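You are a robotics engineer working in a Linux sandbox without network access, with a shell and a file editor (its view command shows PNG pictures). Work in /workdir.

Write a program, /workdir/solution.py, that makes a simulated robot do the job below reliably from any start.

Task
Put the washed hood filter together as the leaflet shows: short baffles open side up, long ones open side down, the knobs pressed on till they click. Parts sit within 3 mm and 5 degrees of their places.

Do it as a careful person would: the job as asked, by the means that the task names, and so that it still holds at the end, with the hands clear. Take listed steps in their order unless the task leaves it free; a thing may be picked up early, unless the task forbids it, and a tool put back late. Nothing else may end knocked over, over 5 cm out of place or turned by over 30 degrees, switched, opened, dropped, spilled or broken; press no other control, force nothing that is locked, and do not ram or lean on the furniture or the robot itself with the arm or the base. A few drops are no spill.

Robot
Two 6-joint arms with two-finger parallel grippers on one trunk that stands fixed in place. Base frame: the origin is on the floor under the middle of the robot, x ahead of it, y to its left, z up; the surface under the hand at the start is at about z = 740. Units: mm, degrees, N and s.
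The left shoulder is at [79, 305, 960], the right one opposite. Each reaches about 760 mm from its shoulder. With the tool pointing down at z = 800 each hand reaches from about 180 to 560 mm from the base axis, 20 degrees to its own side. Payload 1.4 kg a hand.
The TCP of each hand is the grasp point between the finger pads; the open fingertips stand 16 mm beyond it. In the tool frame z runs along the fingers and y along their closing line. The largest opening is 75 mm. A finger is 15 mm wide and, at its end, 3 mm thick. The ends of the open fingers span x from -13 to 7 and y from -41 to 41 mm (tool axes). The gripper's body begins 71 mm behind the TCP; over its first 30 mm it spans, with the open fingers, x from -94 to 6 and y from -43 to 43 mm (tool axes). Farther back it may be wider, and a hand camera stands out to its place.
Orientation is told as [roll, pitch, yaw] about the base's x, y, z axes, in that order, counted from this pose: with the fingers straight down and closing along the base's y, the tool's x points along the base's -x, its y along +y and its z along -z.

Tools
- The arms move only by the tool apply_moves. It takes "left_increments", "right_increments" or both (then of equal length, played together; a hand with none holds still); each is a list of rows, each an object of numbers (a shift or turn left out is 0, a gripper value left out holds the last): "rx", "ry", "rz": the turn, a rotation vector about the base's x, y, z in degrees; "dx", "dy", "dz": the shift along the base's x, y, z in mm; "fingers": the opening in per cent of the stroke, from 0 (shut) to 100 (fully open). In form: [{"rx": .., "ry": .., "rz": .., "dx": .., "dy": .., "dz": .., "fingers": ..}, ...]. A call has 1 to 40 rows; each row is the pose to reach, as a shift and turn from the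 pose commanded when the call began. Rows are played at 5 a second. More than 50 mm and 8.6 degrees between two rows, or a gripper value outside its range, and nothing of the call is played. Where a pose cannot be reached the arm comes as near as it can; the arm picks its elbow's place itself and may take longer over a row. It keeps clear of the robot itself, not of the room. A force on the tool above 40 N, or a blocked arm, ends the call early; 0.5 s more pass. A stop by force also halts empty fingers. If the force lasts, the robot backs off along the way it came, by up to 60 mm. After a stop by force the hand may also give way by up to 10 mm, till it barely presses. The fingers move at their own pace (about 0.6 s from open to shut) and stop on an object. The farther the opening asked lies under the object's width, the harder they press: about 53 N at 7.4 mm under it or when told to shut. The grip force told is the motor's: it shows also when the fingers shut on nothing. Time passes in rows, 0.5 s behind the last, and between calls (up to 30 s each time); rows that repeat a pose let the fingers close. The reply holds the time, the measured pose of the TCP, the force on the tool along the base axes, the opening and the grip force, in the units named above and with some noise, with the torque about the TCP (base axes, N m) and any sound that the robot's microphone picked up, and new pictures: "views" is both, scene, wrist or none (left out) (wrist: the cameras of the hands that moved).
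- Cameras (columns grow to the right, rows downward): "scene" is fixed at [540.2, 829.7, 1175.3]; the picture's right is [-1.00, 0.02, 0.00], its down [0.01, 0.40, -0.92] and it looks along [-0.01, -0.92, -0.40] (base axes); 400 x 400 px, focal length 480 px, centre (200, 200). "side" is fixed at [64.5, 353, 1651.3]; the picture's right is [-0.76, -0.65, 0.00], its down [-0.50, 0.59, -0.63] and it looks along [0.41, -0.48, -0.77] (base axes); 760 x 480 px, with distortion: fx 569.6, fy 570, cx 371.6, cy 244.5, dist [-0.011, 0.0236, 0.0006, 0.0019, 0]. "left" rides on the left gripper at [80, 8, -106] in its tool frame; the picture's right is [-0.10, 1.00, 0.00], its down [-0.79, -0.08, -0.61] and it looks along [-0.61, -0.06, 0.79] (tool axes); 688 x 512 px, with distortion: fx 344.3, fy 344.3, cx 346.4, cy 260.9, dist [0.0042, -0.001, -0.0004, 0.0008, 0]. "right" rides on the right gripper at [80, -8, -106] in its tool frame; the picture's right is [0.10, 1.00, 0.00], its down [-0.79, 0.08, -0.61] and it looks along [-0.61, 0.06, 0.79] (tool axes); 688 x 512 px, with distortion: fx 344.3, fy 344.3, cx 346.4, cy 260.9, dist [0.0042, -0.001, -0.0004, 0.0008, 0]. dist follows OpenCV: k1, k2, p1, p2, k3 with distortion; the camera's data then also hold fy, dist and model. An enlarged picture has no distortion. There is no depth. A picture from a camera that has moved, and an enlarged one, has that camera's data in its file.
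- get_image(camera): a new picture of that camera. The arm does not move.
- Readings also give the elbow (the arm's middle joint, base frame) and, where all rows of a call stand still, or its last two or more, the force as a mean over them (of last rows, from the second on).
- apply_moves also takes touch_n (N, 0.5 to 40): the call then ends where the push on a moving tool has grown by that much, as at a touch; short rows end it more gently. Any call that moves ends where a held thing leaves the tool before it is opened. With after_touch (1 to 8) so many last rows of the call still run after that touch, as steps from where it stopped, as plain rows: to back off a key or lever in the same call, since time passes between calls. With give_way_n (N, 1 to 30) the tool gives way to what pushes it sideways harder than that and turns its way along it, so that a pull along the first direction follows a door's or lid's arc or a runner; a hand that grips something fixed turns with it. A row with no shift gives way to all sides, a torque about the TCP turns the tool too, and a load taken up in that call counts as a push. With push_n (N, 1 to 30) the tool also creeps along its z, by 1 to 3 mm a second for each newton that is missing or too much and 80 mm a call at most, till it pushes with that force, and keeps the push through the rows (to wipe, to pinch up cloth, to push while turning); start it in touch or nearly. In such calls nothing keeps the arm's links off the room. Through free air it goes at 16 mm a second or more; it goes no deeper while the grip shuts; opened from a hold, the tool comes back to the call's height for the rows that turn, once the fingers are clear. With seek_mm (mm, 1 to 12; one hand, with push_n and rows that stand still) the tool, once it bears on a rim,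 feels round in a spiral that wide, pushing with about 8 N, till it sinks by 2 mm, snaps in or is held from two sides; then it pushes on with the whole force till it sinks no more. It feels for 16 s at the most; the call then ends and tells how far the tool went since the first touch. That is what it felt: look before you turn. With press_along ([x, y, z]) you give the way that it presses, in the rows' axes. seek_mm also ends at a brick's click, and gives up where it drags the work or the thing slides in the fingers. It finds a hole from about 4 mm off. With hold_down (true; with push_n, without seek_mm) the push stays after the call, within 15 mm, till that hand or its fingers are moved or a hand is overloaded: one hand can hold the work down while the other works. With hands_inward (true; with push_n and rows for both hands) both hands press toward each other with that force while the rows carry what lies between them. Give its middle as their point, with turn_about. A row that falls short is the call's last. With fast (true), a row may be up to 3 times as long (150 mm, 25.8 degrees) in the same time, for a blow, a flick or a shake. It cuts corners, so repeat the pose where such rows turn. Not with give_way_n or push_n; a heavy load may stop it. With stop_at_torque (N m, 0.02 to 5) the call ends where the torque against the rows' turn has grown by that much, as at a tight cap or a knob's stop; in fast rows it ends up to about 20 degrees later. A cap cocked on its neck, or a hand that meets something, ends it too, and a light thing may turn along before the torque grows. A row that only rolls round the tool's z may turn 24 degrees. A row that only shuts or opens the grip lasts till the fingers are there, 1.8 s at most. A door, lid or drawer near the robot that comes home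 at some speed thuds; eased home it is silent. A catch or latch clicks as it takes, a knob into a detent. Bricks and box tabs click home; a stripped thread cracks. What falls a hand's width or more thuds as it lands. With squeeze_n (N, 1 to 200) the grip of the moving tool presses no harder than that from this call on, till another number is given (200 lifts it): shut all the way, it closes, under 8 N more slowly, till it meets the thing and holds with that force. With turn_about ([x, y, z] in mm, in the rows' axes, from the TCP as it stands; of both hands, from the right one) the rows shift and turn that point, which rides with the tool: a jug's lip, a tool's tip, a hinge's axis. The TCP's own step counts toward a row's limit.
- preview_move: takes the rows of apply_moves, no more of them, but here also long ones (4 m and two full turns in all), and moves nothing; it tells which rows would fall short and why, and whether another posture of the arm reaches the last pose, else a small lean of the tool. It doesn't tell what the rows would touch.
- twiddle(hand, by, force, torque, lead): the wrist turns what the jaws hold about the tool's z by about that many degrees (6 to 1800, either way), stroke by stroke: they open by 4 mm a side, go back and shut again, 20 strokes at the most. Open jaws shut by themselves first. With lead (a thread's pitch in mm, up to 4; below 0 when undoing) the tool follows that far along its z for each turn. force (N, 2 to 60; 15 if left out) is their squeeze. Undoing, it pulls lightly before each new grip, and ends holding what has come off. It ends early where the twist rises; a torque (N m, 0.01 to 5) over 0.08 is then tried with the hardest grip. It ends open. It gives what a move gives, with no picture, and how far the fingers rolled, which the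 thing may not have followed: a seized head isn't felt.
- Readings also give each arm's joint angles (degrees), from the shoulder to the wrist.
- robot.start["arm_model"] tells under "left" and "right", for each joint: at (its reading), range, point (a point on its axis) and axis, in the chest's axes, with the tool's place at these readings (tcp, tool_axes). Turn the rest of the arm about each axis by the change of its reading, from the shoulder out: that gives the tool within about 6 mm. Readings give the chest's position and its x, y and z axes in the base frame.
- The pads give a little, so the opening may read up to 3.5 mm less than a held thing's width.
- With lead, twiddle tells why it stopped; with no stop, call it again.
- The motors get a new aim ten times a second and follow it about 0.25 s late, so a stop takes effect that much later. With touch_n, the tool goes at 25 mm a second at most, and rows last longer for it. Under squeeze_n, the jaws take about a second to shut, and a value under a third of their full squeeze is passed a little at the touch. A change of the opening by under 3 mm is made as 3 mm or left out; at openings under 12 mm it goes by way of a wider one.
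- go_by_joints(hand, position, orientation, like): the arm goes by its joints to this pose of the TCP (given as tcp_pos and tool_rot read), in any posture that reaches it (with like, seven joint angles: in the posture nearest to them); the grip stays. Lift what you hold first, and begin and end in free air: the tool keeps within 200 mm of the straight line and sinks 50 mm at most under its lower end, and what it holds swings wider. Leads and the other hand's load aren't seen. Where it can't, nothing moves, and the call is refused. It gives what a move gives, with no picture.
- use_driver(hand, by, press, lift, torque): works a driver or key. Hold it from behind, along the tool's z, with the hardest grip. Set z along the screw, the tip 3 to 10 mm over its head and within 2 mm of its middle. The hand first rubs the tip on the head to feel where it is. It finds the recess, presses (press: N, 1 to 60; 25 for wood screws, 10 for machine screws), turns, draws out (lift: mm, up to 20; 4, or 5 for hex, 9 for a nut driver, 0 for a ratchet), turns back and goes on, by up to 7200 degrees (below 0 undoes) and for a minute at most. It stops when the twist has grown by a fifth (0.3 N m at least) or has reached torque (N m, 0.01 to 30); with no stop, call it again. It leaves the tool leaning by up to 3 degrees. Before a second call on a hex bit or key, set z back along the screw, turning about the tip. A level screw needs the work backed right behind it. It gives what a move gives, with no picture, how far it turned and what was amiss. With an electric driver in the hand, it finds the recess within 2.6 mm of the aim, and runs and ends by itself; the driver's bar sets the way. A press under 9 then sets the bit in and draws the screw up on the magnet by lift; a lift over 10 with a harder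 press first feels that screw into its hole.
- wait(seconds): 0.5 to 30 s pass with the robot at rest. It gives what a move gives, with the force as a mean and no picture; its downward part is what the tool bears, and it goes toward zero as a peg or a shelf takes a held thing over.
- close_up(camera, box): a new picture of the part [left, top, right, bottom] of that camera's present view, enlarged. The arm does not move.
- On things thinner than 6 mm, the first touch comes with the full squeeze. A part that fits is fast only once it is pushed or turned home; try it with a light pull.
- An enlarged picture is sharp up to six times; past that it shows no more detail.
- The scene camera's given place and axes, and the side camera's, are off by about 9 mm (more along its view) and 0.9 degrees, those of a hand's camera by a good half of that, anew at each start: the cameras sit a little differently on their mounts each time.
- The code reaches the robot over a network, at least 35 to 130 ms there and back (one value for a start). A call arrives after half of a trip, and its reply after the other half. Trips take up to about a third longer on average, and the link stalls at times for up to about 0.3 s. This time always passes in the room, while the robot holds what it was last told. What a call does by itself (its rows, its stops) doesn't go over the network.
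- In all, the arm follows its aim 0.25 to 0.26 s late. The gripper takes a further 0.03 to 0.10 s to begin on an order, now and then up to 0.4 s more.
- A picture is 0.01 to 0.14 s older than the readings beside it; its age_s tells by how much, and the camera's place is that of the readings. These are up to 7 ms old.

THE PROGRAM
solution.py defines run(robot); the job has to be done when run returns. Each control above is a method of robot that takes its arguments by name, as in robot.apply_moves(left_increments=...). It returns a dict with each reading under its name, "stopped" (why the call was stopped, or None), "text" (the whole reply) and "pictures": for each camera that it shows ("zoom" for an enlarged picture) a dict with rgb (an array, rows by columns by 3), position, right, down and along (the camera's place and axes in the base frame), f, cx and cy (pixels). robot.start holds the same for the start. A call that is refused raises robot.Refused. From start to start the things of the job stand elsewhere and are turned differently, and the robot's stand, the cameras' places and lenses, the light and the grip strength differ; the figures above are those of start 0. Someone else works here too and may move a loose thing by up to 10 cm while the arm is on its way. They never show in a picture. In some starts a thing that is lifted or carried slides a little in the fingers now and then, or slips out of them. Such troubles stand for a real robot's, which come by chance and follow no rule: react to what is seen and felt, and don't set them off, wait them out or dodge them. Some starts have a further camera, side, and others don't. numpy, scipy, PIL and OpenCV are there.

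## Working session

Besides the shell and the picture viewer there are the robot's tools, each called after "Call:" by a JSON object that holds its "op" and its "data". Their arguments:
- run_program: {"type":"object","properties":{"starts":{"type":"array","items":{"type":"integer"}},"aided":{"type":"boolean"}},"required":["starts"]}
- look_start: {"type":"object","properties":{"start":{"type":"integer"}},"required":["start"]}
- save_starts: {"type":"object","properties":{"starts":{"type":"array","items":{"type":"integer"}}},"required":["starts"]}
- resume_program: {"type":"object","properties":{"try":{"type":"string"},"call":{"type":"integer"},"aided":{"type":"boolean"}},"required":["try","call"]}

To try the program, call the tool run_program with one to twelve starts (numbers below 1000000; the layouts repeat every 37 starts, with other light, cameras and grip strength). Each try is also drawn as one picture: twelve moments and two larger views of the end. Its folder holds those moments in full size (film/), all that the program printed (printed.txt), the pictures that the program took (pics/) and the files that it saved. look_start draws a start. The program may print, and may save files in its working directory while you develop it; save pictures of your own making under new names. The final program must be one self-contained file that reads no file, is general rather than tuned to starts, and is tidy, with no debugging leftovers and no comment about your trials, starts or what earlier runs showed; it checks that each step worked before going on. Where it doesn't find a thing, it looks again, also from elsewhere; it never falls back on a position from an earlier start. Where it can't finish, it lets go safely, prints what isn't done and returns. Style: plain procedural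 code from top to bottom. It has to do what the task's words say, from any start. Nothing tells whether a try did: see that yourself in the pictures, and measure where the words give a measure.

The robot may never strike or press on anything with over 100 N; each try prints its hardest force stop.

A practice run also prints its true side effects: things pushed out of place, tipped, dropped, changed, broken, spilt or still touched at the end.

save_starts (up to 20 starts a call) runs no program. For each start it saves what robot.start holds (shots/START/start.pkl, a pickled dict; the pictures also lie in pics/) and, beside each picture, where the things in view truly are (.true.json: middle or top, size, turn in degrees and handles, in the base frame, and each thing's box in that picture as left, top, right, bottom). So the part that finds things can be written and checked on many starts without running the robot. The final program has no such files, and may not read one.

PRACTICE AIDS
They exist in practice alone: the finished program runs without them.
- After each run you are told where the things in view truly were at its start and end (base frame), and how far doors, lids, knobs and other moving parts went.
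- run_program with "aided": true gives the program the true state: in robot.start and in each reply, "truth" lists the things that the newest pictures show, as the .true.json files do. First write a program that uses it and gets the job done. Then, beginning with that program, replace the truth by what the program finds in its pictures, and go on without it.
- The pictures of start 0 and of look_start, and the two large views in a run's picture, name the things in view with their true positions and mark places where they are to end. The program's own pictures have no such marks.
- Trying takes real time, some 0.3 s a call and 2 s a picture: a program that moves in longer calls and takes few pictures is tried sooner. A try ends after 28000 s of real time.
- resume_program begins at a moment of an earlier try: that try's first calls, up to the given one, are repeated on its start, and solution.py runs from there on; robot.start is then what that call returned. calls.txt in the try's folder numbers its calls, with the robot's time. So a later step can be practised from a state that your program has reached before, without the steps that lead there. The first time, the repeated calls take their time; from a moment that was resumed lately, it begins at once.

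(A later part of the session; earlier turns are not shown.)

```bash
cd /workdir; python - <<'X'
for s in (33,29):
    L=[l.split() for l in open(f'runs/039_start{s}/calls.txt')]
    print(s,' '.join(f"{l[0]}{l[3][0]}@{float(l[1]):.0f}" for l in L[-105:]))
X
ls runs/039_start33/pics | tail -30 | tr '\n' ' '
```

```text
33 429a@760 430a@761 431a@763 432a@768 433a@772 434g@772 435a@774 436g@774 437a@775 438a@776 439a@777 440a@783 441g@783 442a@784 443a@784 444g@785 445a@786 446a@786 447a@787 448a@788 449a@789 450a@790 451a@791 452a@793 453a@795 454a@802 455g@802 456a@810 457g@810 458a@821 459g@821 460a@830 461g@830 462a@842 463g@842 464a@849 465g@849 466a@859 467g@859 468a@865 469g@865 470a@876 471g@876 472a@885 473g@885 474a@894 475g@894 476a@901 477g@901 478a@913 479g@914 480a@920 481g@920 482a@931 483g@931 484a@939 485g@939 486a@949 487g@949 488a@955 489g@955 490a@964 491g@965 492a@971 493g@971 494a@979 495g@979 496a@986 497g@987 498a@997 499g@997 500a@1006 501g@1006 502a@1025 503g@1025 504a@1027 505a@1028 506g@1028 507a@1029 508a@1030 509a@1030 510a@1031 511a@1039 512g@1040 513a@1041 514a@1042 515a@1044 516a@1048 517g@1048 518a@1054 519g@1054 520a@1071 521g@1071 522a@1072 523a@1073 524g@1073 525a@1074 526a@1075 527a@1076 528a@1082 529g@1082 530a@1084 531a@1085 532a@1086 533a@1092
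29 445a@806 446a@807 447g@807 448g@807 449a@809 450a@809 451g@810 452g@810 453a@812 454a@812 455a@813 456a@814 457a@816 458g@816 459a@821 460a@825 461g@825 462a@827 463a@828 464g@828 465a@829 466a@830 467a@831 468a@834 469a@838 470g@838 471g@838 472a@839 473a@840 474g@840 475g@840 476a@842 477a@844 478a@845 479g@845 480a@849 481a@854 482g@854 483a@861 484g@861 485a@872 486g@872 487a@887 488g@887 489a@897 490g@897 491a@911 492g@911 493a@922 494g@922 495a@936 496g@936 497a@948 498g@948 499a@962 500g@962 501a@972 502g@972 503a@986 504g@986 505a@996 506g@996 507a@1009 508g@1009 509a@1020 510g@1020 511a@1034 512g@1034 513a@1046 514g@1046 515a@1060 516g@1060 517a@1071 518g@1071 519a@1084 520g@1084 521a@1094 522g@1094 523a@1108 524g@1108 525a@1119 526g@1119 527a@1134 528g@1134 529a@1145 530g@1146 531a@1168 532g@1168 533a@1170 534g@1170 535a@1171 536a@1172 537a@1173 538a@1174 539a@1176 540a@1180 541g@1180 542a@1191 543g@1191 544a@1210 545g@1210 546a@1212 547a@1213 548g@1213 549a@1217
538_right.json 538_right.png 541_right.json 541_right.png 543_right.json 543_right.png 545_right.json 545_right.png 547_right.json 547_right.png 549_right.json 549_right.png 551_right.json 551_right.png 554_right.json 554_right.png 557_right.json 557_right.png 563_right.json 563_right.png 568_right.json 568_right.png 570_right.json 570_right.png 572_right.json 572_right.png 575_right.json 575_right.png 581_right.json 581_right.png 
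```

```bash
cd /workdir; cat src/c_motion.py
```

```text
# ---------------------------------------------------------------- moving

BODY = hand_solids(75)[2:] + [solid(apply(pose((86, 0, -114), (0, -37, 0)), box(-14, 14, -22, 22, -14, 14).points))]
BODY_POINTS = np.vstack([s.points for s in BODY])
BALLS = np.array([(0, 0, -15, 65), (-45, 0, -80, 65), (-44, 0, -160, 55), (-44, 0, -230, 50), (80, 0, -110, 40)])
STAND = (168, 835)   # the robot's own body reaches this far ahead, up to this height
PARKING = {hand: pose((290, 420 * SIDE[hand], 940)) @ leaning(10) for hand in HANDS}
TIP_POINTS = np.array([(x, y, 16) for x in (-6.5, 6.5) for y in (-20, 20)])


def row_for(start, T, opening):
    names = ("dx", "dy", "dz", "rx", "ry", "rz")
    row = dict(zip(names, map(float, np.r_[T[:3, 3] - start[:3, 3], turn_of(T @ inv(start))])))
    return row if opening is None else dict(row, fingers=opening / 0.75)


def send(job, hand, rows):
    job.reply = listen(job, job.robot.apply_moves(**{hand + "_increments": rows}))
    if job.reply["stopped"]:
        job.arms[hand].command, job.arms[hand].slack = joints(job, hand), 0
    return not job.reply["stopped"]


def move(job, hand, poses, opening=None, force=None):
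    """Goes through these true poses. False if it was stopped.

    Each joint's command leads it by its friction (slack) and by what else it was last seen to trail (trim).
    With a force, the command lies so far beyond the poses that the tool exerts that force on what it touches.
    """
    arm = job.arms[hand]
    if force is None:
        arm.trim = np.clip(arm.command - arm.slack - joints(job, hand), -1.8, 1.8)
    path = [arm.command - arm.slack - arm.trim]
    for T in poses:
        q = aim(job, hand, T)
        q = np.clip(q if force is None else q + yielding(hand, q, force), LOWEST, HIGHEST)
        way = [forward(hand, p) for p in np.linspace(path[-1], q, 5)]
        steps = np.array([between(A, B) for A, B in zip(way, way[1:])])
        count = 4 * max(norm(steps[:, :3], axis=1).max() / 32, norm(steps[:, 3:], axis=1).max() / 5.8)
        path += list(np.linspace(path[-1], q, int(count) + 2)[1:])
    for first in range(1, len(path), 40):
        start, rows = forward(hand, arm.command), []
        for before, q in zip(path[first - 1:], path[first:first + 40]):
            arm.slack = np.clip(arm.slack + 4 * (q - before), -FRICTION, FRICTION)
            arm.command = q + arm.slack + arm.trim
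            rows.append(row_for(start, forward(hand, arm.command), opening))
        if not send(job, hand, rows):
            return False
    return True


def bear_down(job, hand, newtons):
    """Presses straight down where the tool is; with no newtons, takes all pressure off."""
    move(job, hand, [tool(job, hand)], force=(0, 0, -newtons))


def straight(A, B, step=10):
    d = between(A, B)
    count = int(norm(d[:3]) / step) + 1
    return [A @ twist(d * (i + 1) / count) for i in range(count)]


def settle(job, hand, T, tolerance, tries=4):
    """Moves straight to T and corrects until the readings agree. False if it was stopped."""
    for _ in range(tries):
        off = between(T, tool(job, hand))
        size = norm(off * (1, 1, 1, 1.5, 1.5, 1.5))
        if size < tolerance:
            break
        if not move(job, hand, straight(tool(job, hand), T @ twist(off * min(0.4, 0.7 / size)))):
            return False
    return True


def set_fingers(job, hand, opening):
    send(job, hand, [{"fingers": opening / 0.75}] * 2)


def held_by(job, hand):
    return next((thing for thing in known(job) if thing.holder == hand), None)


def drawn_back(T, distance):
    return T @ pose((0, 0, -distance))


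def at_safe_height(job, hand, T):
    """T, raised until the hand and its load pass over the frame and all that stands on it."""
    thing, points = held_by(job, hand), [BODY_POINTS, TIP_POINTS]
    if thing:
        points.append(apply(thing.pose, thing.form.corners))
    safe = REST_Z + 60 + 22 * any(other.kind == "bar" and other.holder == "frame" for other in job.things)
    return raised(T, max(0, safe - apply(T, np.vstack(points))[:, 2].min()))


def travel(job, hand, T, opening=None):
    """Goes up, over everything on the table, and down to T. There, in free air, the trim begins anew."""
    arm, start = job.arms[hand], tool(job, hand)
    over = [at_safe_height(job, hand, P) for P in (start, T)]
    way = [at_safe_height(job, hand, tool(job, hand, q)) for q in np.linspace(*(aim(job, hand, P) for P in over), 5)]
    move(job, hand, straight(start, over[0], 25) + way + straight(over[1], T, 20), opening)
    arm.command, arm.trim = joints(job, hand) + arm.slack, 0


def parked(job, hand):
    return norm(between(tool(job, hand), PARKING[hand])) < 45


def park(job, hand):
    if not parked(job, hand):
        travel(job, hand, PARKING[hand])


# ---------------------------------------------------------------- choosing poses

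def cheapest(options):
    return min(options, key=lambda option: option.price)


def clearance(q):
    return np.minimum(q - LOWEST, HIGHEST - q)


def gap(A, B):
    """About how far apart two grippers are."""
    a, b = apply(A, BALLS[:, :3]), apply(B, BALLS[:, :3])
    return (norm(a[:, None] - b, axis=2) - BALLS[:, 3] - BALLS[:, 3:]).min()


def strain(job, hand, T):
    """How near a pose takes an arm to the ends of its joints.

    Infinite beyond them, at the robot's stand, and where the other hand waits.
    """
    beyond = np.maximum(apply(T, BALLS[:, :3])[:, ::2] - STAND, 0)
    blocked = (norm(beyond, axis=1) < BALLS[:, 3]).any() or gap(T, PARKING[OTHER[hand]]) < 25
    if blocked or clearance(joints_for(hand, T)).min() < -6:
        return np.inf
    margin = clearance(aim(job, hand, T))
    return np.sum((12 / margin) ** 2) if margin.min() > 2.5 else np.inf


def within_reach(job, thing, T):
    """The pose T of a held part, tilted as little as need be for the arm to reach it, and no lower."""
    for lean in sorted(range(-14, 15), key=abs):
        P = pose(T[:3, 3], lean * job.frame.pose[:3, 1]) @ pose(-T[:3, 3]) @ T
        P = raised(P, apply(T, thing.form.corners)[:, 2].min() - apply(P, thing.form.corners)[:, 2].min())
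        if clearance(aim(job, thing.holder, P @ inv(thing.pose))).min() > 0.5:
            return P
    return T


def tool_for(job, thing, T):
    return within_reach(job, thing, T) @ inv(thing.pose)


def obstacles(job, but, T):
    """Points on the other things near T."""
    points = np.vstack([apply(where(job, thing), thing.form.points) for thing in known(job) if thing is not but])
    distance = norm(points - T[:3, 3], axis=1)
    return np.vstack([points[:1], points[::2][distance[::2] < 90], points[::5][distance[::5] < 260]])


def crowding(T, points, fingers):
    """A price for how close the gripper at T comes to the table and to these points."""
    local = apply(inv(T), points)
    room = min(apply(T, BODY_POINTS)[:, 2].min() - REST_Z - 6, -depth_in(BODY, local).max())
    return (np.inf if room < 3 else (6 / room) ** 2) + 6 * np.clip(depth_in(fingers, local).max() + 1, 0, 5)


def view_pose(job, hand, point, distance, facing=0.3):
    """A pose from which the hand's camera sees the point clear of the fingers and of the other hand.

    The hand faces straight ahead (0), away from its shoulder (1), or in between.
    """
    x, y, _ = point - shoulder(hand)
    options, other = [], tool(job, OTHER[hand])
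    for lean in range(-20, 45, 5):
        for more in (0, 40, 80, 130):
            for share in (facing, 1):
                T = spin(z=share * np.degrees(np.arctan2(y, x))) @ leaning(lean)
                T[:3, 3] = point - apply(T @ job.arms[hand].mount, (distance + more) * np.array([0, -0.29, 0.96]))
                T = at_safe_height(job, hand, T)
                price = min(strain(job, hand, T), 99 - lean) + (lean + 20) / 30 + more / 20 + 3 * share
                options.append(Record(price=price + max(0, 65 - gap(T, other)), pose=T))
    return cheapest(options).pose


PICK_GAP = {"short": 20.5, "long": 17, "bar": 22, "knob": 20}   # how much wider than a part the fingers come down
FREE_GAP = {"short": 11.5, "long": 8, "bar": 14, "knob": 14}    # and how much wider they open to let go


def tip_depth(lean):
    """How far the fingers' lowest corner lies under the TCP."""
    return 16 * np.cos(np.radians(lean)) + 6.5 * np.abs(np.sin(np.radians(lean)))


def pinch(price, width, point, roll, lean, depth):
    """A grasp, in a part's axes, whose fingertips reach this deep beyond the point."""
    return Record(price=price, width=width, pose=drawn_back(pose(point, (roll, 0, 0)) @ leaning(lean), 16 - depth))


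def grasps(kind):
    """The ways to hold a part that lies the right way up."""
    if kind == "knob":
        return [pinch(0.03 * abs(lean - 20), 22, (0, 0, 14), 0, lean, 9) for lean in (10, 20, 30, 38, 44, 49, 54)]
    if kind == "bar":
        return [pinch((roll / 50) ** 2 + abs(lean - 10) / 25 + abs(x) / 15, 5.6, (x, 0, 33.5), roll, lean, 9)
                for roll in (-60, -52, -42, -28, 0, 28, 42, 52, 60) for lean in (-20, -5, 10, 25) for x in (-20, 0, 20)]
    sides = [(1.4, -16.2), (1.4, 16.2)] if kind == "short" else [(33.7, 0)]
    return [pinch(abs(lean - 15) / 30 + abs(x + 25) / 30, width,
                  (x - 11 * np.sin(np.radians(lean)), y, 4 + tip_depth(lean)), 0, lean, 16)
            for lean in (0, 10, 20, 28, 35, 40) for x in (0, -25, -40, -50) for width, y in sides]


def righting_grasps(kind, upended):
    """The ways to hold a part that leans or lies on its side; a baffle on its back is taken by its end."""
    if kind == "knob":
        return [pinch(1 - depth / 6, 21, (0, 0, 12), 0, lean, depth)
                for lean in range(-165, 181, 15) for depth in (3, 6)]
    half, _, height = SHAPES[kind].high
    if kind == "bar":
        return [pinch(abs(lean) / 30, 5.5, (0, 0, 2.75), roll, lean, 2)
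                for roll in (-90, 90) for lean in (-15, 0, 15, 30)]
    if upended:
        return [pinch(0, 33.7, (half - 22, 0, height / 2), 180, lean, 0) for lean in (-32, -27, -22, -15)]
    return [pinch(abs(lean) / 30, width, (0, 0, height / 2), roll, lean, 0)
            for width, roll in ((height, -90), (33.7, 0), (height, 90)) for lean in (-15, 0, 15, 30)]


def likenesses(kind):
    """The turns that leave a part looking the same."""
    return [spin(z=angle) for angle in range(0, 360, 15 if kind == "knob" else 180)]


def reaches(job, hand, thing, T, options, spare):
    """For each grasp: the price of holding the part at T, and the best way round for it."""
    points, result = obstacles(job, thing, T), []
    floor = np.clip(apply(T, thing.form.corners)[:, 2].min(), REST_Z - 4, REST_Z) + 1
    swept = {width: [solid(np.vstack([a.points, b.points]))
                     for a, b in zip(finger_solids(width), finger_solids(width + spare))]
             for width in {grasp.width for grasp in options}}
    for grasp in options:
        best, fingers = (np.inf, T), swept[grasp.width]
        tips = np.vstack([finger.points for finger in fingers])
        for turned in (T @ S for S in likenesses(thing.kind)):
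            hold = turned @ grasp.pose
            price = strain(job, hand, hold) if apply(hold, tips)[:, 2].min() > floor else np.inf
            if price < best[0]:
                price = max(price, strain(job, hand, raised(hold, 45))) + crowding(hold, points, fingers)
                price += 5 * sum(norm(between(hold, missed)) < 14 for missed in job.arms[hand].misses)
                best = min(best, (price, turned), key=lambda option: option[0])
        result.append(best)
    return result


def carry_plan(hand, start, options, picks, drops, extra=0):
    """The cheapest grasp with which a hand takes a part at start and sets it down. Extra is paid on top."""
    prices = [grasp.price + take + drop for grasp, (take, _), (drop, _) in zip(options, picks, drops)]
    i = int(np.argmin(prices))
    return Record(price=prices[i] + extra, hand=hand, width=options[i].width, hold=options[i].pose,
                  grasp=inv(start) @ picks[i][1] @ options[i].pose, start=picks[i][1], goal=drops[i][1])


def rests(job, thing, place):
    """Free spots where one hand can leave a part for the other."""
    if thing.kind in BAFFLES:
        spots = [job.frame.pose @ P for P in PLACES[thing.kind] if P is not place and abs(P[1, 3]) < 90]
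        others = [other for other in known(job) if other.kind == thing.kind]
    else:
        spots = [bar.home @ pose((x, 0, 0)) for bar in job.things if bar.kind == "bar"
                 for x in ((-60, 0, 60) if thing.kind == "knob" else (0,))]
        others = [other for other in known(job) if other is not job.frame]
    return [T for T in spots if not any(covers(job, other, T[:3, 3]) for other in others if other is not thing)]


def route(job, thing, start, place):
    """The first leg of the cheapest way from start to the place, priced as a whole."""
    options, narrow = grasps(thing.kind), FREE_GAP[thing.kind]
    picks = {hand: reaches(job, hand, thing, start, options, PICK_GAP[thing.kind] - 4) for hand in HANDS}
    drops = {hand: reaches(job, hand, thing, job.frame.pose @ place, options, narrow) for hand in HANDS}
    plans = [carry_plan(hand, start, options, picks[hand], drops[hand]) for hand in HANDS]
    if cheapest(plans).price > 5:
        for rest in rests(job, thing, place):
            stops = {hand: reaches(job, hand, thing, rest, options, narrow) for hand in HANDS}
            onward = min(carry_plan(hand, rest, options, stops[hand], drops[hand]).price for hand in HANDS)
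            plans += [carry_plan(hand, start, options, picks[hand], stops[hand], 2 + onward) for hand in HANDS]
    return cheapest(plans)


def righting_turns(kind, upended):
    """How a part may be turned when it is let go, each with a price: best so that it falls upright."""
    if kind == "knob":
        return ([(0, pose())] + [(2, spin(z=yaw) @ spin(y=25)) for yaw in (-50, 0, 50)]
                + [(tilt / 11, spin(z=yaw) @ spin(y=tilt)) for yaw in range(0, 360, 60) for tilt in (79, 100)]
                + [(12, spin(y=180))])
    if not upended:
        return [(abs(roll) / 15, spin(x=roll)) for roll in range(-45, 46, 15)]
    return [(pitch / 20, spin(z=yaw) @ spin(y=pitch)) for pitch in (55, 63, 70, 76) for yaw in range(0, 360, 30)]


def free_spots(job, thing):
    """Where a part has room to be set down: at the homes of parts about as long, a bar also along the emptied tray."""
    spots = [(2 if other.kind == thing.kind else 5, other.home) for other in job.things[1:]
             if other.form.high[0] + 20 > thing.form.high[0]]
    if thing.kind == "bar":
        homes = sorted((other.home for other in job.things if other.kind == "short"), key=lambda T: T[0, 3])
        spots.append((3, homes[2] @ spin(z=90)))
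    if not covers(job, job.frame, middle(where(job, thing), thing), 30):
        spots.append((5, levelled(where(job, thing), thing)))
    return [(price, T) for price, T in spots
            if depth_in(thing.form.solids, apply(inv(T), obstacles(job, thing, T))).max() < -6]


def righting_plan(job, thing):
    """The cheapest way to take a tipped part and set it down on a free spot.

    The fingers may come somewhat askew: as they close, they roll the part into line with them.
    """
    kind, start = thing.kind, where(job, thing)
    upended, spots, plans = kind in BAFFLES and start[2, 2] < -0.7, free_spots(job, thing), [Record(price=np.inf)]
    options, turns = righting_grasps(kind, upended), righting_turns(kind, upended)
    axis = pose((0, 0, 2.75 if kind == "bar" else 6.4))
    for hand in HANDS:
        for askew in (0,) if kind == "knob" else (0, -15, 15, -30, 30):
            picks = reaches(job, hand, thing, start @ axis @ spin(x=askew) @ inv(axis), options, FREE_GAP[kind])
            prices = np.array([price for price, _ in picks])
            usable = np.argsort(prices, kind="stable")[:max(1, (prices < 30).sum())]
            held, picks = [options[i] for i in usable], [picks[i] for i in usable]
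            for (price, T), (more, turn) in product(spots, turns):
                drops = reaches(job, hand, thing, raised(T, 1) @ lying(kind, turn), held, FREE_GAP[kind] / 2)
                across = max(0, -SIDE[hand] * T[1, 3])
                plans.append(carry_plan(hand, start, held, picks, drops, price + more + abs(askew) / 8 + across / 30))
    return cheapest(plans)


def shifting_plan(job, thing):
    """The cheapest way to carry a baffle on its back, held like one of the other kind, to a free spot."""
    start, flip, plans = where(job, thing), lying(thing.kind, spin(x=180)), [Record(price=np.inf)]
    options = [Record(price=grasp.price, width=grasp.width, pose=flip @ grasp.pose)
               for grasp in grasps("long" if thing.kind == "short" else "short")]
    for hand in HANDS:
        picks = reaches(job, hand, thing, start, options, PICK_GAP[thing.kind] - 4)
        for price, T in free_spots(job, thing):
            if norm((T - start)[:2, 3]) > 40:
                drops = reaches(job, hand, thing, T @ flip, options, FREE_GAP[thing.kind])
                plans.append(carry_plan(hand, start, options, picks, drops, 9 + price + abs(T[0, 3] - 440) / 40))
    return cheapest(plans)


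def hook_plan(job, thing, start, wall, opening):
    """The cheapest way to reach with the tips of the open fingers behind a wall that lies across start."""
    points, hooks = obstacles(job, thing, start), []
    for hand in HANDS:
        for lean in (20, 30, 36, 42, 46, 49, 52):
            beyond, height = 6 + 8 * np.tan(np.radians(min(lean, 46))), 5 + max(0, lean - 46) / 3
            T = start @ pose((wall + beyond, 0, height)) @ leaning(lean) @ pose((-6.5, 0, -16))
            price = min(strain(job, hand, T), 99 - lean - SIDE[hand] * T[1, 3] / 100) + lean / 40
            hooks.append(Record(price=price + crowding(T, points, finger_solids(opening)),
                                hand=hand, grasp=inv(where(job, thing)) @ T, opening=opening, goal=None))
    return cheapest(hooks)


def drag_plan(job, thing, place):
    """The cheapest way to draw a far baffle nearer and bring it to the place from there."""
    level = thing.pose if thing.pose[2, 2] > 0.97 else levelled(thing.pose, thing)
    start = max((level @ spin(z=90) @ S for S in likenesses(thing.kind)), key=lambda T: T[0, 0])
    hollow = thing.pose[2, 2] * (1 if thing.kind == "short" else -1) > 0.97
    plan = hook_plan(job, thing, start, -15.5 if hollow else 17, 72)
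    pulls = [-distance * np.r_[start[:2, 0], 0] for distance in (40, 70, 100, 130, 170)]
    prices = [np.inf if any(covers(job, job.frame, p, 0) for p in apply(pose(pull) @ level, thing.form.corners))
              else route(job, thing, pose(pull) @ level, place).price + norm(pull) / 60 for pull in pulls]
    plan.price, plan.pull = min(plan.price, 50) + min(prices) + 2, pulls[int(np.argmin(prices))]
    return plan


def next_step(job, thing, place):
    """The cheapest way to get a part on toward its place: carried, set upright first, or drawn nearer first."""
    start = where(job, thing)
    upright = start[2, 2] > 0.7
    plan = route(job, thing, start, place) if upright else Record(price=np.inf)
    if plan.price > 6 and start[2, 2] < 0.97:
        plan = cheapest([plan, righting_plan(job, thing)])
    if plan.price > 12 and start[2, 2] < -0.7 and thing.kind in BAFFLES:
        plan = cheapest([plan, shifting_plan(job, thing)])
    if plan.price > (8 if upright else 25) and thing.kind in BAFFLES and not covers(job, job.frame, start[:3, 3]):
        plan = cheapest([plan, drag_plan(job, thing, place)])
    return plan


def frame_drag_plan(job):
    """How to draw the frame a little nearer, by its teeth, where the arms do not reach every stud."""
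    def hardest(T):
        return max(min(strain(job, hand, T @ place @ S @ grasp.pose) for hand in HANDS
                       for S in likenesses("knob") for grasp in grasps("knob")[:-1]) for place in PLACES["knob"])

    start = max((job.frame.pose @ S for S in likenesses("frame")), key=lambda T: T[0, 0])
    plan = hook_plan(job, job.frame, start, -66.1, PITCH - 3)
    drawn = norm((job.frame.pose - job.frame.home)[:2, 3])
    distance = min((d for d in (0, 10, 20, 30, 38) if d == 0 or d + drawn < 39),
                   key=lambda d: min(hardest(start @ pose((5 - d, 0, 0))), 200 - 3 * d)
                   + (d > 0) * (1 + d / 5 + 12 * (d + drawn > 31)))
    plan.pull = -distance * np.r_[start[:2, 0], 0]
    return plan
```

```bash
cd /workdir; cat src/d_job.py; cat dev/e.sh dev/mk.sh dev/build.sh; cat dev/extra.py | head -50
```

```text
# ---------------------------------------------------------------- looking round

def look_at(job, hand, point, distance=300, facing=0.3):
    park(job, OTHER[hand])
    travel(job, hand, view_pose(job, hand, np.array([*point[:2], REST_Z + 10]), distance, facing), 75)
    shot = photo(job, hand)
    shot.has_frame = not job.frame.lost and track(job, shot, job.frame)
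    return shot


def in_view(job, shot, thing):
    return in_picture(shot, apply(inv(camera(job, shot.hand)) @ where(job, thing), thing.form.points)).mean() > 0.7


def look_twice(job, shot, thing):
    """Where the picture may show a lost part, looks at that spot from another side, too."""
    options = candidates(job, shot, thing)
    if options:
        x, y, _ = middle(options[0].pose, thing)
        hand = shot.hand if y * SIDE[shot.hand] > -40 else OTHER[shot.hand]
        second = look_at(job, hand, (x, y + (60 if y > shot.eye[1, 3] else -60)), 260, 0)
        find_again(job, thing, [(shot, options), (second, candidates(job, second, thing))])


def search(job, thing, near, hands=HANDS):
    """Looks for a thing that is not where it was expected, from near to far."""
    hands = sorted((hand for hand in hands if not held_by(job, hand)), key=lambda hand: -SIDE[hand] * near[1])
    points = sorted(product((330, 450, 570, 680), range(-510, 600, 170)), key=lambda p: norm(p - near[:2]))
    views = [(hand, near) for hand in hands if SIDE[hand] * near[1] > -150]
    views += [(hand, point) for point in points for hand in hands if SIDE[hand] * point[1] >= 0]
    for hand, point in views:
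        shot = look_at(job, hand, point)
        if not shot.has_frame and (job.frame.lost or in_view(job, shot, job.frame)):
            find_frame(job, shot)
        if thing.lost and not job.frame.lost:
            if thing.pose is None:
                enter_parts(job, shot)
            else:
                look_twice(job, shot, thing)
        if not (thing.lost or job.frame.lost):
            return True
    return False


def survey(job):
    """Finds the frame, learns both arms' errors from it, and finds the parts. Gives what it misses."""
    frame = job.frame
    for hand in HANDS:
        if frame.lost or not look_at(job, hand, frame.pose[:3, 3], 330).has_frame:
            frame.lost = True
            if not search(job, frame, np.array([550, 0]) if frame.pose is None else frame.pose[:3, 3], [hand]):
                return [frame]
        x, y = frame.pose[:2, 3]
        look_at(job, hand, (x, y), 230, 1)
        enter_parts(job, look_at(job, hand, (x - 210, y), 320))
        for ahead in (390, 500, 610):
            beside = [t.pose[1, 3] for t in known(job) if t.kind in BAFFLES and (t.pose[1, 3] - y) * SIDE[hand] > 0]
            enter_parts(job, look_at(job, hand, (ahead, np.mean(beside or [y + 350 * SIDE[hand]])), 320))
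    for _ in job.things:
        for thing in [thing for thing in job.things if thing.lost][:1]:
            others = [other.pose[:3, 3] for other in known(job) if other.kind == thing.kind]
            if not search(job, thing, np.mean(others or [frame.pose[:3, 3]], axis=0)):
                return [thing]
    for thing in job.things:
        thing.home = thing.pose
    return [thing for thing in job.things if thing.lost]


def sight(job, hand, thing):
    """Finds a lying thing again from close by, or else gives it up as lost.

    Where that has failed twice though the search showed the thing, the search is believed.
    """
    shot = photo(job, hand)
    if thing is not job.frame:
        track(job, shot, job.frame)
    if not track(job, shot, thing) and thing.unseen < 2:
        thing.unseen += 1
        lose(job, thing)
    return not thing.lost


def sits(job, thing, place):
    """Whether a part is seen to be in its place."""
    T = inv(job.frame.pose @ place) @ where(job, thing)
    return (np.abs(T[:3, 3]) < (3.2, 3.2, 3.8)).all() and (np.abs(T[1:3, 0]) < 0.04).all() and T[2, 2] > 0.985


# ---------------------------------------------------------------- handling parts

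def approach(job, thing, plan, opening):
    """Brings the open fingers to the planned pose at a thing, looking twice on the way."""
    hand = plan.hand
    park(job, OTHER[hand])
    travel(job, hand, raised(drawn_back(where(job, thing) @ plan.grasp, 20), 30), opening)
    for distance in (20, 0):
        doubt(job, thing, (2, 2, 0.3, 0.3, 0.3, 0.5))
        if not sight(job, hand, thing):
            return False
        settle(job, hand, drawn_back(where(job, thing) @ plan.grasp, distance), 1.5, 3)
    thing.unseen = 0
    return True


def holds(job, plan):
    """Whether the fingers have the part between them, and nothing besides."""
    width = job.reply[plan.hand + "_width"]
    return max(0.3, plan.width - 5) < width < 1.04 * plan.width + 0.4


def let_go(job, thing, plan):
    """Opens the fingers a little and draws them back, to where the camera sees the part."""
    hand = plan.hand
    set_fingers(job, hand, plan.width + FREE_GAP[thing.kind])
    out = drawn_back(tool(job, hand), 22 if tool(job, hand)[2, 2] < -0.35 else 90)
    back = -35 * np.r_[(out @ job.arms[hand].mount)[:2, 2], 0] * (thing.kind != "bar")
    up = raised(out, 18)
    move(job, hand, straight(tool(job, hand), out) + [up, at_safe_height(job, hand, pose(back) @ up)])


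def pick(job, thing, plan):
    if not approach(job, thing, plan, plan.width + PICK_GAP[thing.kind]):
        return False
    set_fingers(job, plan.hand, 0)
    if not holds(job, plan):
        job.arms[plan.hand].misses.append(where(job, thing) @ plan.grasp)
        let_go(job, thing, plan)
        refute(job, thing)
        return False
    job.arms[plan.hand].plan = plan
    missed = between(plan.grasp, inv(where(job, thing)) @ tool(job, plan.hand)) * (1, 0, 1, 0, 1, 0)
    suppose(job, thing, inv(plan.hold @ twist(missed)), (3, 1, 2.5, 1.5, 3, 1.2), plan.hand)
    return True


def line_up(job, thing, plan, goal, height, eyes):
    """Brings the held part this high over its goal, which is given in the frame's axes.

    False if the frame is not seen.
    """
    blind = 0
    for _ in range(6):
        shots = [photo(job, eye) for eye in eyes]
        if not any([track(job, shot, job.frame) for shot in shots]):
            blind += 1
            if blind == 3:
                return False
            doubt(job, job.frame, (4, 4, 0, 0, 0, 1.5))
        elif not any([track(job, shot, thing) for shot in shots]):
            doubt(job, thing, SLID)
        else:
            target = within_reach(job, thing, raised(job.frame.pose @ goal, height))
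            off = between(target, where(job, thing))
            square = abs(off[5]) * thing.form.high[0] < 70 and norm(off[3:5]) < 2.5
            if square and norm(off[:2]) < 1.2 and -1.5 < off[2] < 5:
                break
            settle(job, plan.hand, raised(target, np.clip(off[2] - 1, 0, 2.5)) @ inv(thing.pose), 1.1, 2)
            doubt(job, thing, (0.3, 0, 0.3, 0, 0.3, 0))
        if not holds(job, plan):
            break
    return True


def height_over(job, hand, T):
    return tool(job, hand)[2, 3] - T[2, 3]


def away_from(point, T):
    way = np.r_[T[:2, 3] - point[:2], 0]
    return way / norm(way)


def sweep(job, hand, T, way, ends, aside=0):
    """Slides the held part to and fro under a light push, till the tool sinks to T.

    The ends count from T along the way. Friction holds the soft arm back, so the command leads on
    till the readings show the distance covered.
    """
    out, gone = -3.5, 0
    for end in ends:
        sign = np.sign(end)
        while height_over(job, hand, T) > 4.5 and sign * (end - gone) > 0 and abs(out - gone) < 17 and abs(out) < 24:
            beside = pose(out * way + sign * aside * np.cross((0, 0, 1), way)) @ raised(T, height_over(job, hand, T))
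            move(job, hand, straight(tool(job, hand), beside, 2.5), force=(0, 0, -4))
            out, gone = out + 4.3 * sign, (tool(job, hand) - T)[:3, 3] @ way
        out = gone - 7 * sign


def lower(job, hand, T, ends=()):
    """Lowers the tool to T, sliding between the ends where something bars the way. False if it stays too high."""
    move(job, hand, straight(tool(job, hand), T, 5))
    if height_over(job, hand, T) < 2:
        return True
    if height_over(job, hand, T) < 9:
        bear_down(job, hand, 3)
    sweep(job, hand, T, away_from(shoulder(hand), T), ends)
    down = height_over(job, hand, T) < 4.5
    bear_down(job, hand, 0)
    return down


def press_on(job, hand, T, aside):
    """Slides the held knob over its stud till it sinks, then presses ever harder till it clicks.

    It slides along the camera's line of sight, where the pictures tell least.
    """
    way = away_from((T @ job.arms[hand].mount)[:3, 3], T)
    settle(job, hand, pose(-3.5 * way) @ raised(T, 11), 1, 3)
    job.heard = ""
    sweep(job, hand, T, way, (4.5, -6.5), aside)
    for newtons in range(8, 30, 4):
        off = (tool(job, hand) - T)[:3, 3]
        if "snap" in job.heard or norm(off[:2]) > 12 or not -12 < off[2] < 4.5:
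            break
        bear_down(job, hand, newtons)
    bear_down(job, hand, 0)
    return "snap" in job.heard


def put_in(job, thing, plan):
    """Sets the held part into the frame, trying again where it rides up on something. False if it won't go in."""
    hand, kind, goal = plan.hand, thing.kind, plan.goal
    height = (26 if kind in BAFFLES else 42) - goal[2, 3]
    eyes = [hand, OTHER[hand]] if kind == "bar" else [hand]
    nearer = 1.2 * (kind in ("long", "bar"))
    inward = -1.4 * np.sign(goal[1, 3]) if kind == "short" and abs(goal[1, 3]) > 90 else 0
    for aside in (0, 1, -2, 0, -1, 2):
        aimed = pose((-nearer, inward + aside * (kind != "knob"), 0)) @ goal
        hover = tool_for(job, thing, raised(job.frame.pose @ aimed, height + 10))
        if norm((hover - tool(job, hand))[:2, 3]) > 20:
            travel(job, hand, hover)
        else:
            move(job, hand, straight(tool(job, hand), hover))
        if kind == "bar" and holds(job, plan) and parked(job, OTHER[hand]):
            end = max(apply(job.frame.pose @ goal, [(-160, 0, 15), (160, 0, 15)]), key=lambda p: -p[1] * SIDE[hand])
            travel(job, OTHER[hand], view_pose(job, OTHER[hand], end, 250, 1), 75)
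        if holds(job, plan) and not line_up(job, thing, plan, aimed, height, eyes):
            job.frame.lost = True
            if search(job, job.frame, job.frame.pose[:3, 3]):
                park(job, OTHER[hand])
                continue
            job.frame.lost = False
        if not holds(job, plan):
            return False
        seat = tool_for(job, thing, job.frame.pose @ aimed)
        if press_on(job, hand, seat, 1.8 * aside) if kind == "knob" else lower(job, hand, seat, (-4, 4)):
            thing.fast = kind == "knob"
            leave_in_frame(job, thing, plan, goal, eyes[-1])
            return True
        doubt(job, thing, (1, 0.3, 1, 1, 2, 0.5))
        doubt(job, job.frame, (1, 1, 0, 0, 0, 0.3))
    return False


def leave_in_frame(job, thing, plan, T, eye):
    suppose(job, thing, T, SEATED, "frame")
    doubt(job, job.frame, (1, 1, 0, 0, 0, 0.3))
    let_go(job, thing, plan)
    if not thing.fast:
        sight(job, eye, thing)
    park(job, OTHER[plan.hand])


def put_by(job, thing, plan, goal):
    """Sets the held part down beside the frame."""
    hand = plan.hand
    park(job, OTHER[hand])
    travel(job, hand, tool_for(job, thing, raised(goal, 15)))
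    if holds(job, plan):
        shot = photo(job, hand)
        track(job, shot, job.frame)
        track(job, shot, thing)
        lower(job, hand, tool_for(job, thing, goal))
        suppose(job, thing, goal, (3, 3, 1, 1, 1, 2))
        let_go(job, thing, plan)
        if goal[2, 2] > 0.99:
            sight(job, hand, thing)
        else:
            lose(job, thing)


def carry(job, thing, plan):
    """Picks a part up and sets it down as planned. One that won't go in is put back, to be taken anew."""
    goal, plan.goal = plan.goal, inv(job.frame.pose) @ plan.goal
    if not pick(job, thing, plan):
        return
    if not covers(job, job.frame, goal[:3, 3]):
        put_by(job, thing, plan, goal)
    elif not put_in(job, thing, plan) and holds(job, plan):
        if covers(job, job.frame, plan.start[:3, 3]):
            leave_in_frame(job, thing, plan, inv(job.frame.pose) @ where(job, thing), plan.hand)
        else:
            put_by(job, thing, plan, plan.start)
    if thing.holder in HANDS:
        lose(job, thing)


def drag(job, thing, plan):
    """Draws a thing nearer with the tips of the open fingers, pulling harder as long as it does not follow."""
    hand, distance, step = plan.hand, norm(plan.pull), 12 if thing is job.frame else 45
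    if not approach(job, thing, plan, plan.opening):
        return
    start, way, gone, newtons = where(job, thing) @ plan.grasp, plan.pull / distance, 0, 0
    while gone < distance + 3 + newtons / 3 and newtons < 30:
        goal = pose(way * min(gone + step, distance + 12 + newtons / 3)) @ start
        if not move(job, hand, straight(tool(job, hand), goal), force=newtons * way if newtons else None):
            break
        before, gone = gone, max(gone, (tool(job, hand) - start)[:3, 3] @ way)
        newtons += 4 * (gone - before < 4)
    bear_down(job, hand, 0)
    move(job, hand, straight(tool(job, hand), raised(pose(-4 * way) @ tool(job, hand), 50)))
    thing.pose = pose(way * max(gone - 6 - newtons / 3, 0)) @ thing.pose
    lose(job, thing)


# ---------------------------------------------------------------- the job

def fill(job, kind, place):
    """Brings a part of this kind to the place. True once it is seen to sit there."""
    loose = [thing for thing in job.things if thing.kind == kind and thing.place is None]
    thing = min(loose, key=lambda t: where(job, t)[0, 3] - 1000 * covers(job, job.frame, where(job, t)[:3, 3]))
    for _ in range(14):
        if thing.lost and not search(job, thing, thing.pose[:3, 3]):
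            return False
        if thing.fast if kind == "knob" else sits(job, thing, place):
            suppose(job, thing, inv(job.frame.pose) @ where(job, thing), (1, 1, 1, 1, 1, 0.5), "frame")
            thing.place = place
            return True
        plan = next_step(job, thing, place)
        if plan.price == np.inf:
            refute(job, thing)
        elif plan.goal is None:
            drag(job, thing, plan)
        else:
            carry(job, thing, plan)
    return False


def review(job, kind):
    """Looks whether all parts of this kind still sit in their places; those that do not are given up as lost."""
    doubtful = [thing for thing in job.things if thing.kind == kind and not thing.fast]
    for hand in sorted(HANDS, key=lambda hand: norm(tool(job, hand)[:2, 3] - job.frame.pose[:2, 3])):
        if doubtful:
            shot = look_at(job, hand, job.frame.pose[:3, 3], 270)
            seated = [track(job, shot, thing) and sits(job, thing, thing.place) for thing in doubtful]
            doubtful = [thing for thing, fits in zip(doubtful, seated)
                        if not fits or kind in BAFFLES and not accounts_for(job, shot, thing)]
    for thing in doubtful:
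        lose(job, thing)
    return not doubtful


def assemble(job):
    """Does the leaflet's steps in their order. Gives the reason why it had to stop, or None."""
    for thing in survey(job):
        return f"a {NAMES[thing.kind]} was not found"
    for _ in range(4):
        plan = frame_drag_plan(job)
        if not plan.pull.any():
            break
        drag(job, job.frame, plan)
        if not search(job, job.frame, job.frame.pose[:3, 3]):
            return "the frame was not found again"
    for kind, places in PLACES.items():
        parts = [thing for thing in job.things if thing.kind == kind]
        supply = np.mean([thing.home[:3, 3] for thing in parts], axis=0)
        for last_round in (False, False, True):
            for place in sorted(places, key=lambda P: -norm((job.frame.pose @ P)[:3, 3] - supply)):
                if not any(thing.place is place for thing in parts) and not fill(job, kind, place):
                    return f"a {NAMES[kind]} could not be brought to its place"
            if last_round or review(job, kind):
                break
    return None


def run(robot):
    job = begin(robot)
    try:
        trouble = assemble(job)
    except (robot.Refused, np.linalg.LinAlgError) as error:
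        trouble = f"a step failed ({error})"
        for hand, arm in job.arms.items():
            arm.command, arm.slack = joints(job, hand), 0
    for hand, arm in job.arms.items():
        if held_by(job, hand):
            put_by(job, held_by(job, hand), arm.plan, arm.plan.start)
        park(job, hand)
    missing = [NAMES[thing.kind] for thing in job.things[1:] if thing.place is None]
    print(f"Stopped because {trouble}. Not in place: {', '.join(missing)}." if trouble else "The filter is assembled.")
#!/bin/bash
cd /workdir/dev; PYTHONPATH=/workdir/dev:$PYTHONPATH python - && ./mk.sh && python -c "import main"
#!/bin/bash
# dev solution.py = main + wrapper
/workdir/dev/build.sh
{ cat /workdir/dev/main.py; cat <<'X'

_run = run
class _Mod:
    def __getattr__(s, k):
        try: return globals()[k]
        except KeyError: raise AttributeError(k)
    def __setattr__(s, k, v): globals()[k] = v
def run(robot):
    import sys; sys.path.insert(0, '/workdir/dev'); import wrap
    wrap.go(_Mod(), robot, _run)
X
cat /workdir/dev/extra.py 2>/dev/null; } > /workdir/solution.py
#!/bin/bash
cd /workdir/src; cat a_*.py b_*.py c_*.py d_*.py > /workdir/dev/main.py 2>/dev/null
CASES=['036_start188_629']
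def _run(robot):
    import pickle
    def off(c):
        r=pickle.load(open(f'/workdir/dev/cases/{c}.pkl','rb'))['job'].reply
        return norm(np.subtract(r['left_tcp_pos']+r['right_tcp_pos'],robot.start['left_tcp_pos']+robot.start['right_tcp_pos']))
    c=min(CASES,key=off); print(c,round(off(c),1)); c=pickle.load(open(f'/workdir/dev/cases/{c}.pkl','rb')); job=c['job']
    job.robot=robot; job.reply=robot.start; robot.log['job']=job
    for t in job.things:
        t.form=SHAPES[t.kind]; t.refuted=[]; t.unseen=0
        if t.place is not None: t.place=[P for P in PLACES[t.kind] if np.allclose(P,t.place,atol=1)][0]
    for h,a in job.arms.items(): a.command=joints(job,h); a.slack=a.trim=0; a.misses=[]; pass
    th=job.things[c['i']]; parts=[t for t in job.things if t.kind==th.kind]
    supply=np.mean([t.home[:3,3] for t in parts],axis=0)
    place=[P for P in sorted(PLACES[th.kind],key=lambda P:-norm((job.frame.pose@P)[:3,3]-supply)) if not any(t.place is P for t in parts)][0]
    if search(job,th,th.pose[:3,3]):
        others=[t for t in parts if t is not th and t.place is None]
        pass
        print('filled',fill(job,th.kind,place))
        for P in PLACES[th.kind]:
            if not any(t.place is P for t in parts): print('filled',fill(job,th.kind,P))
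```

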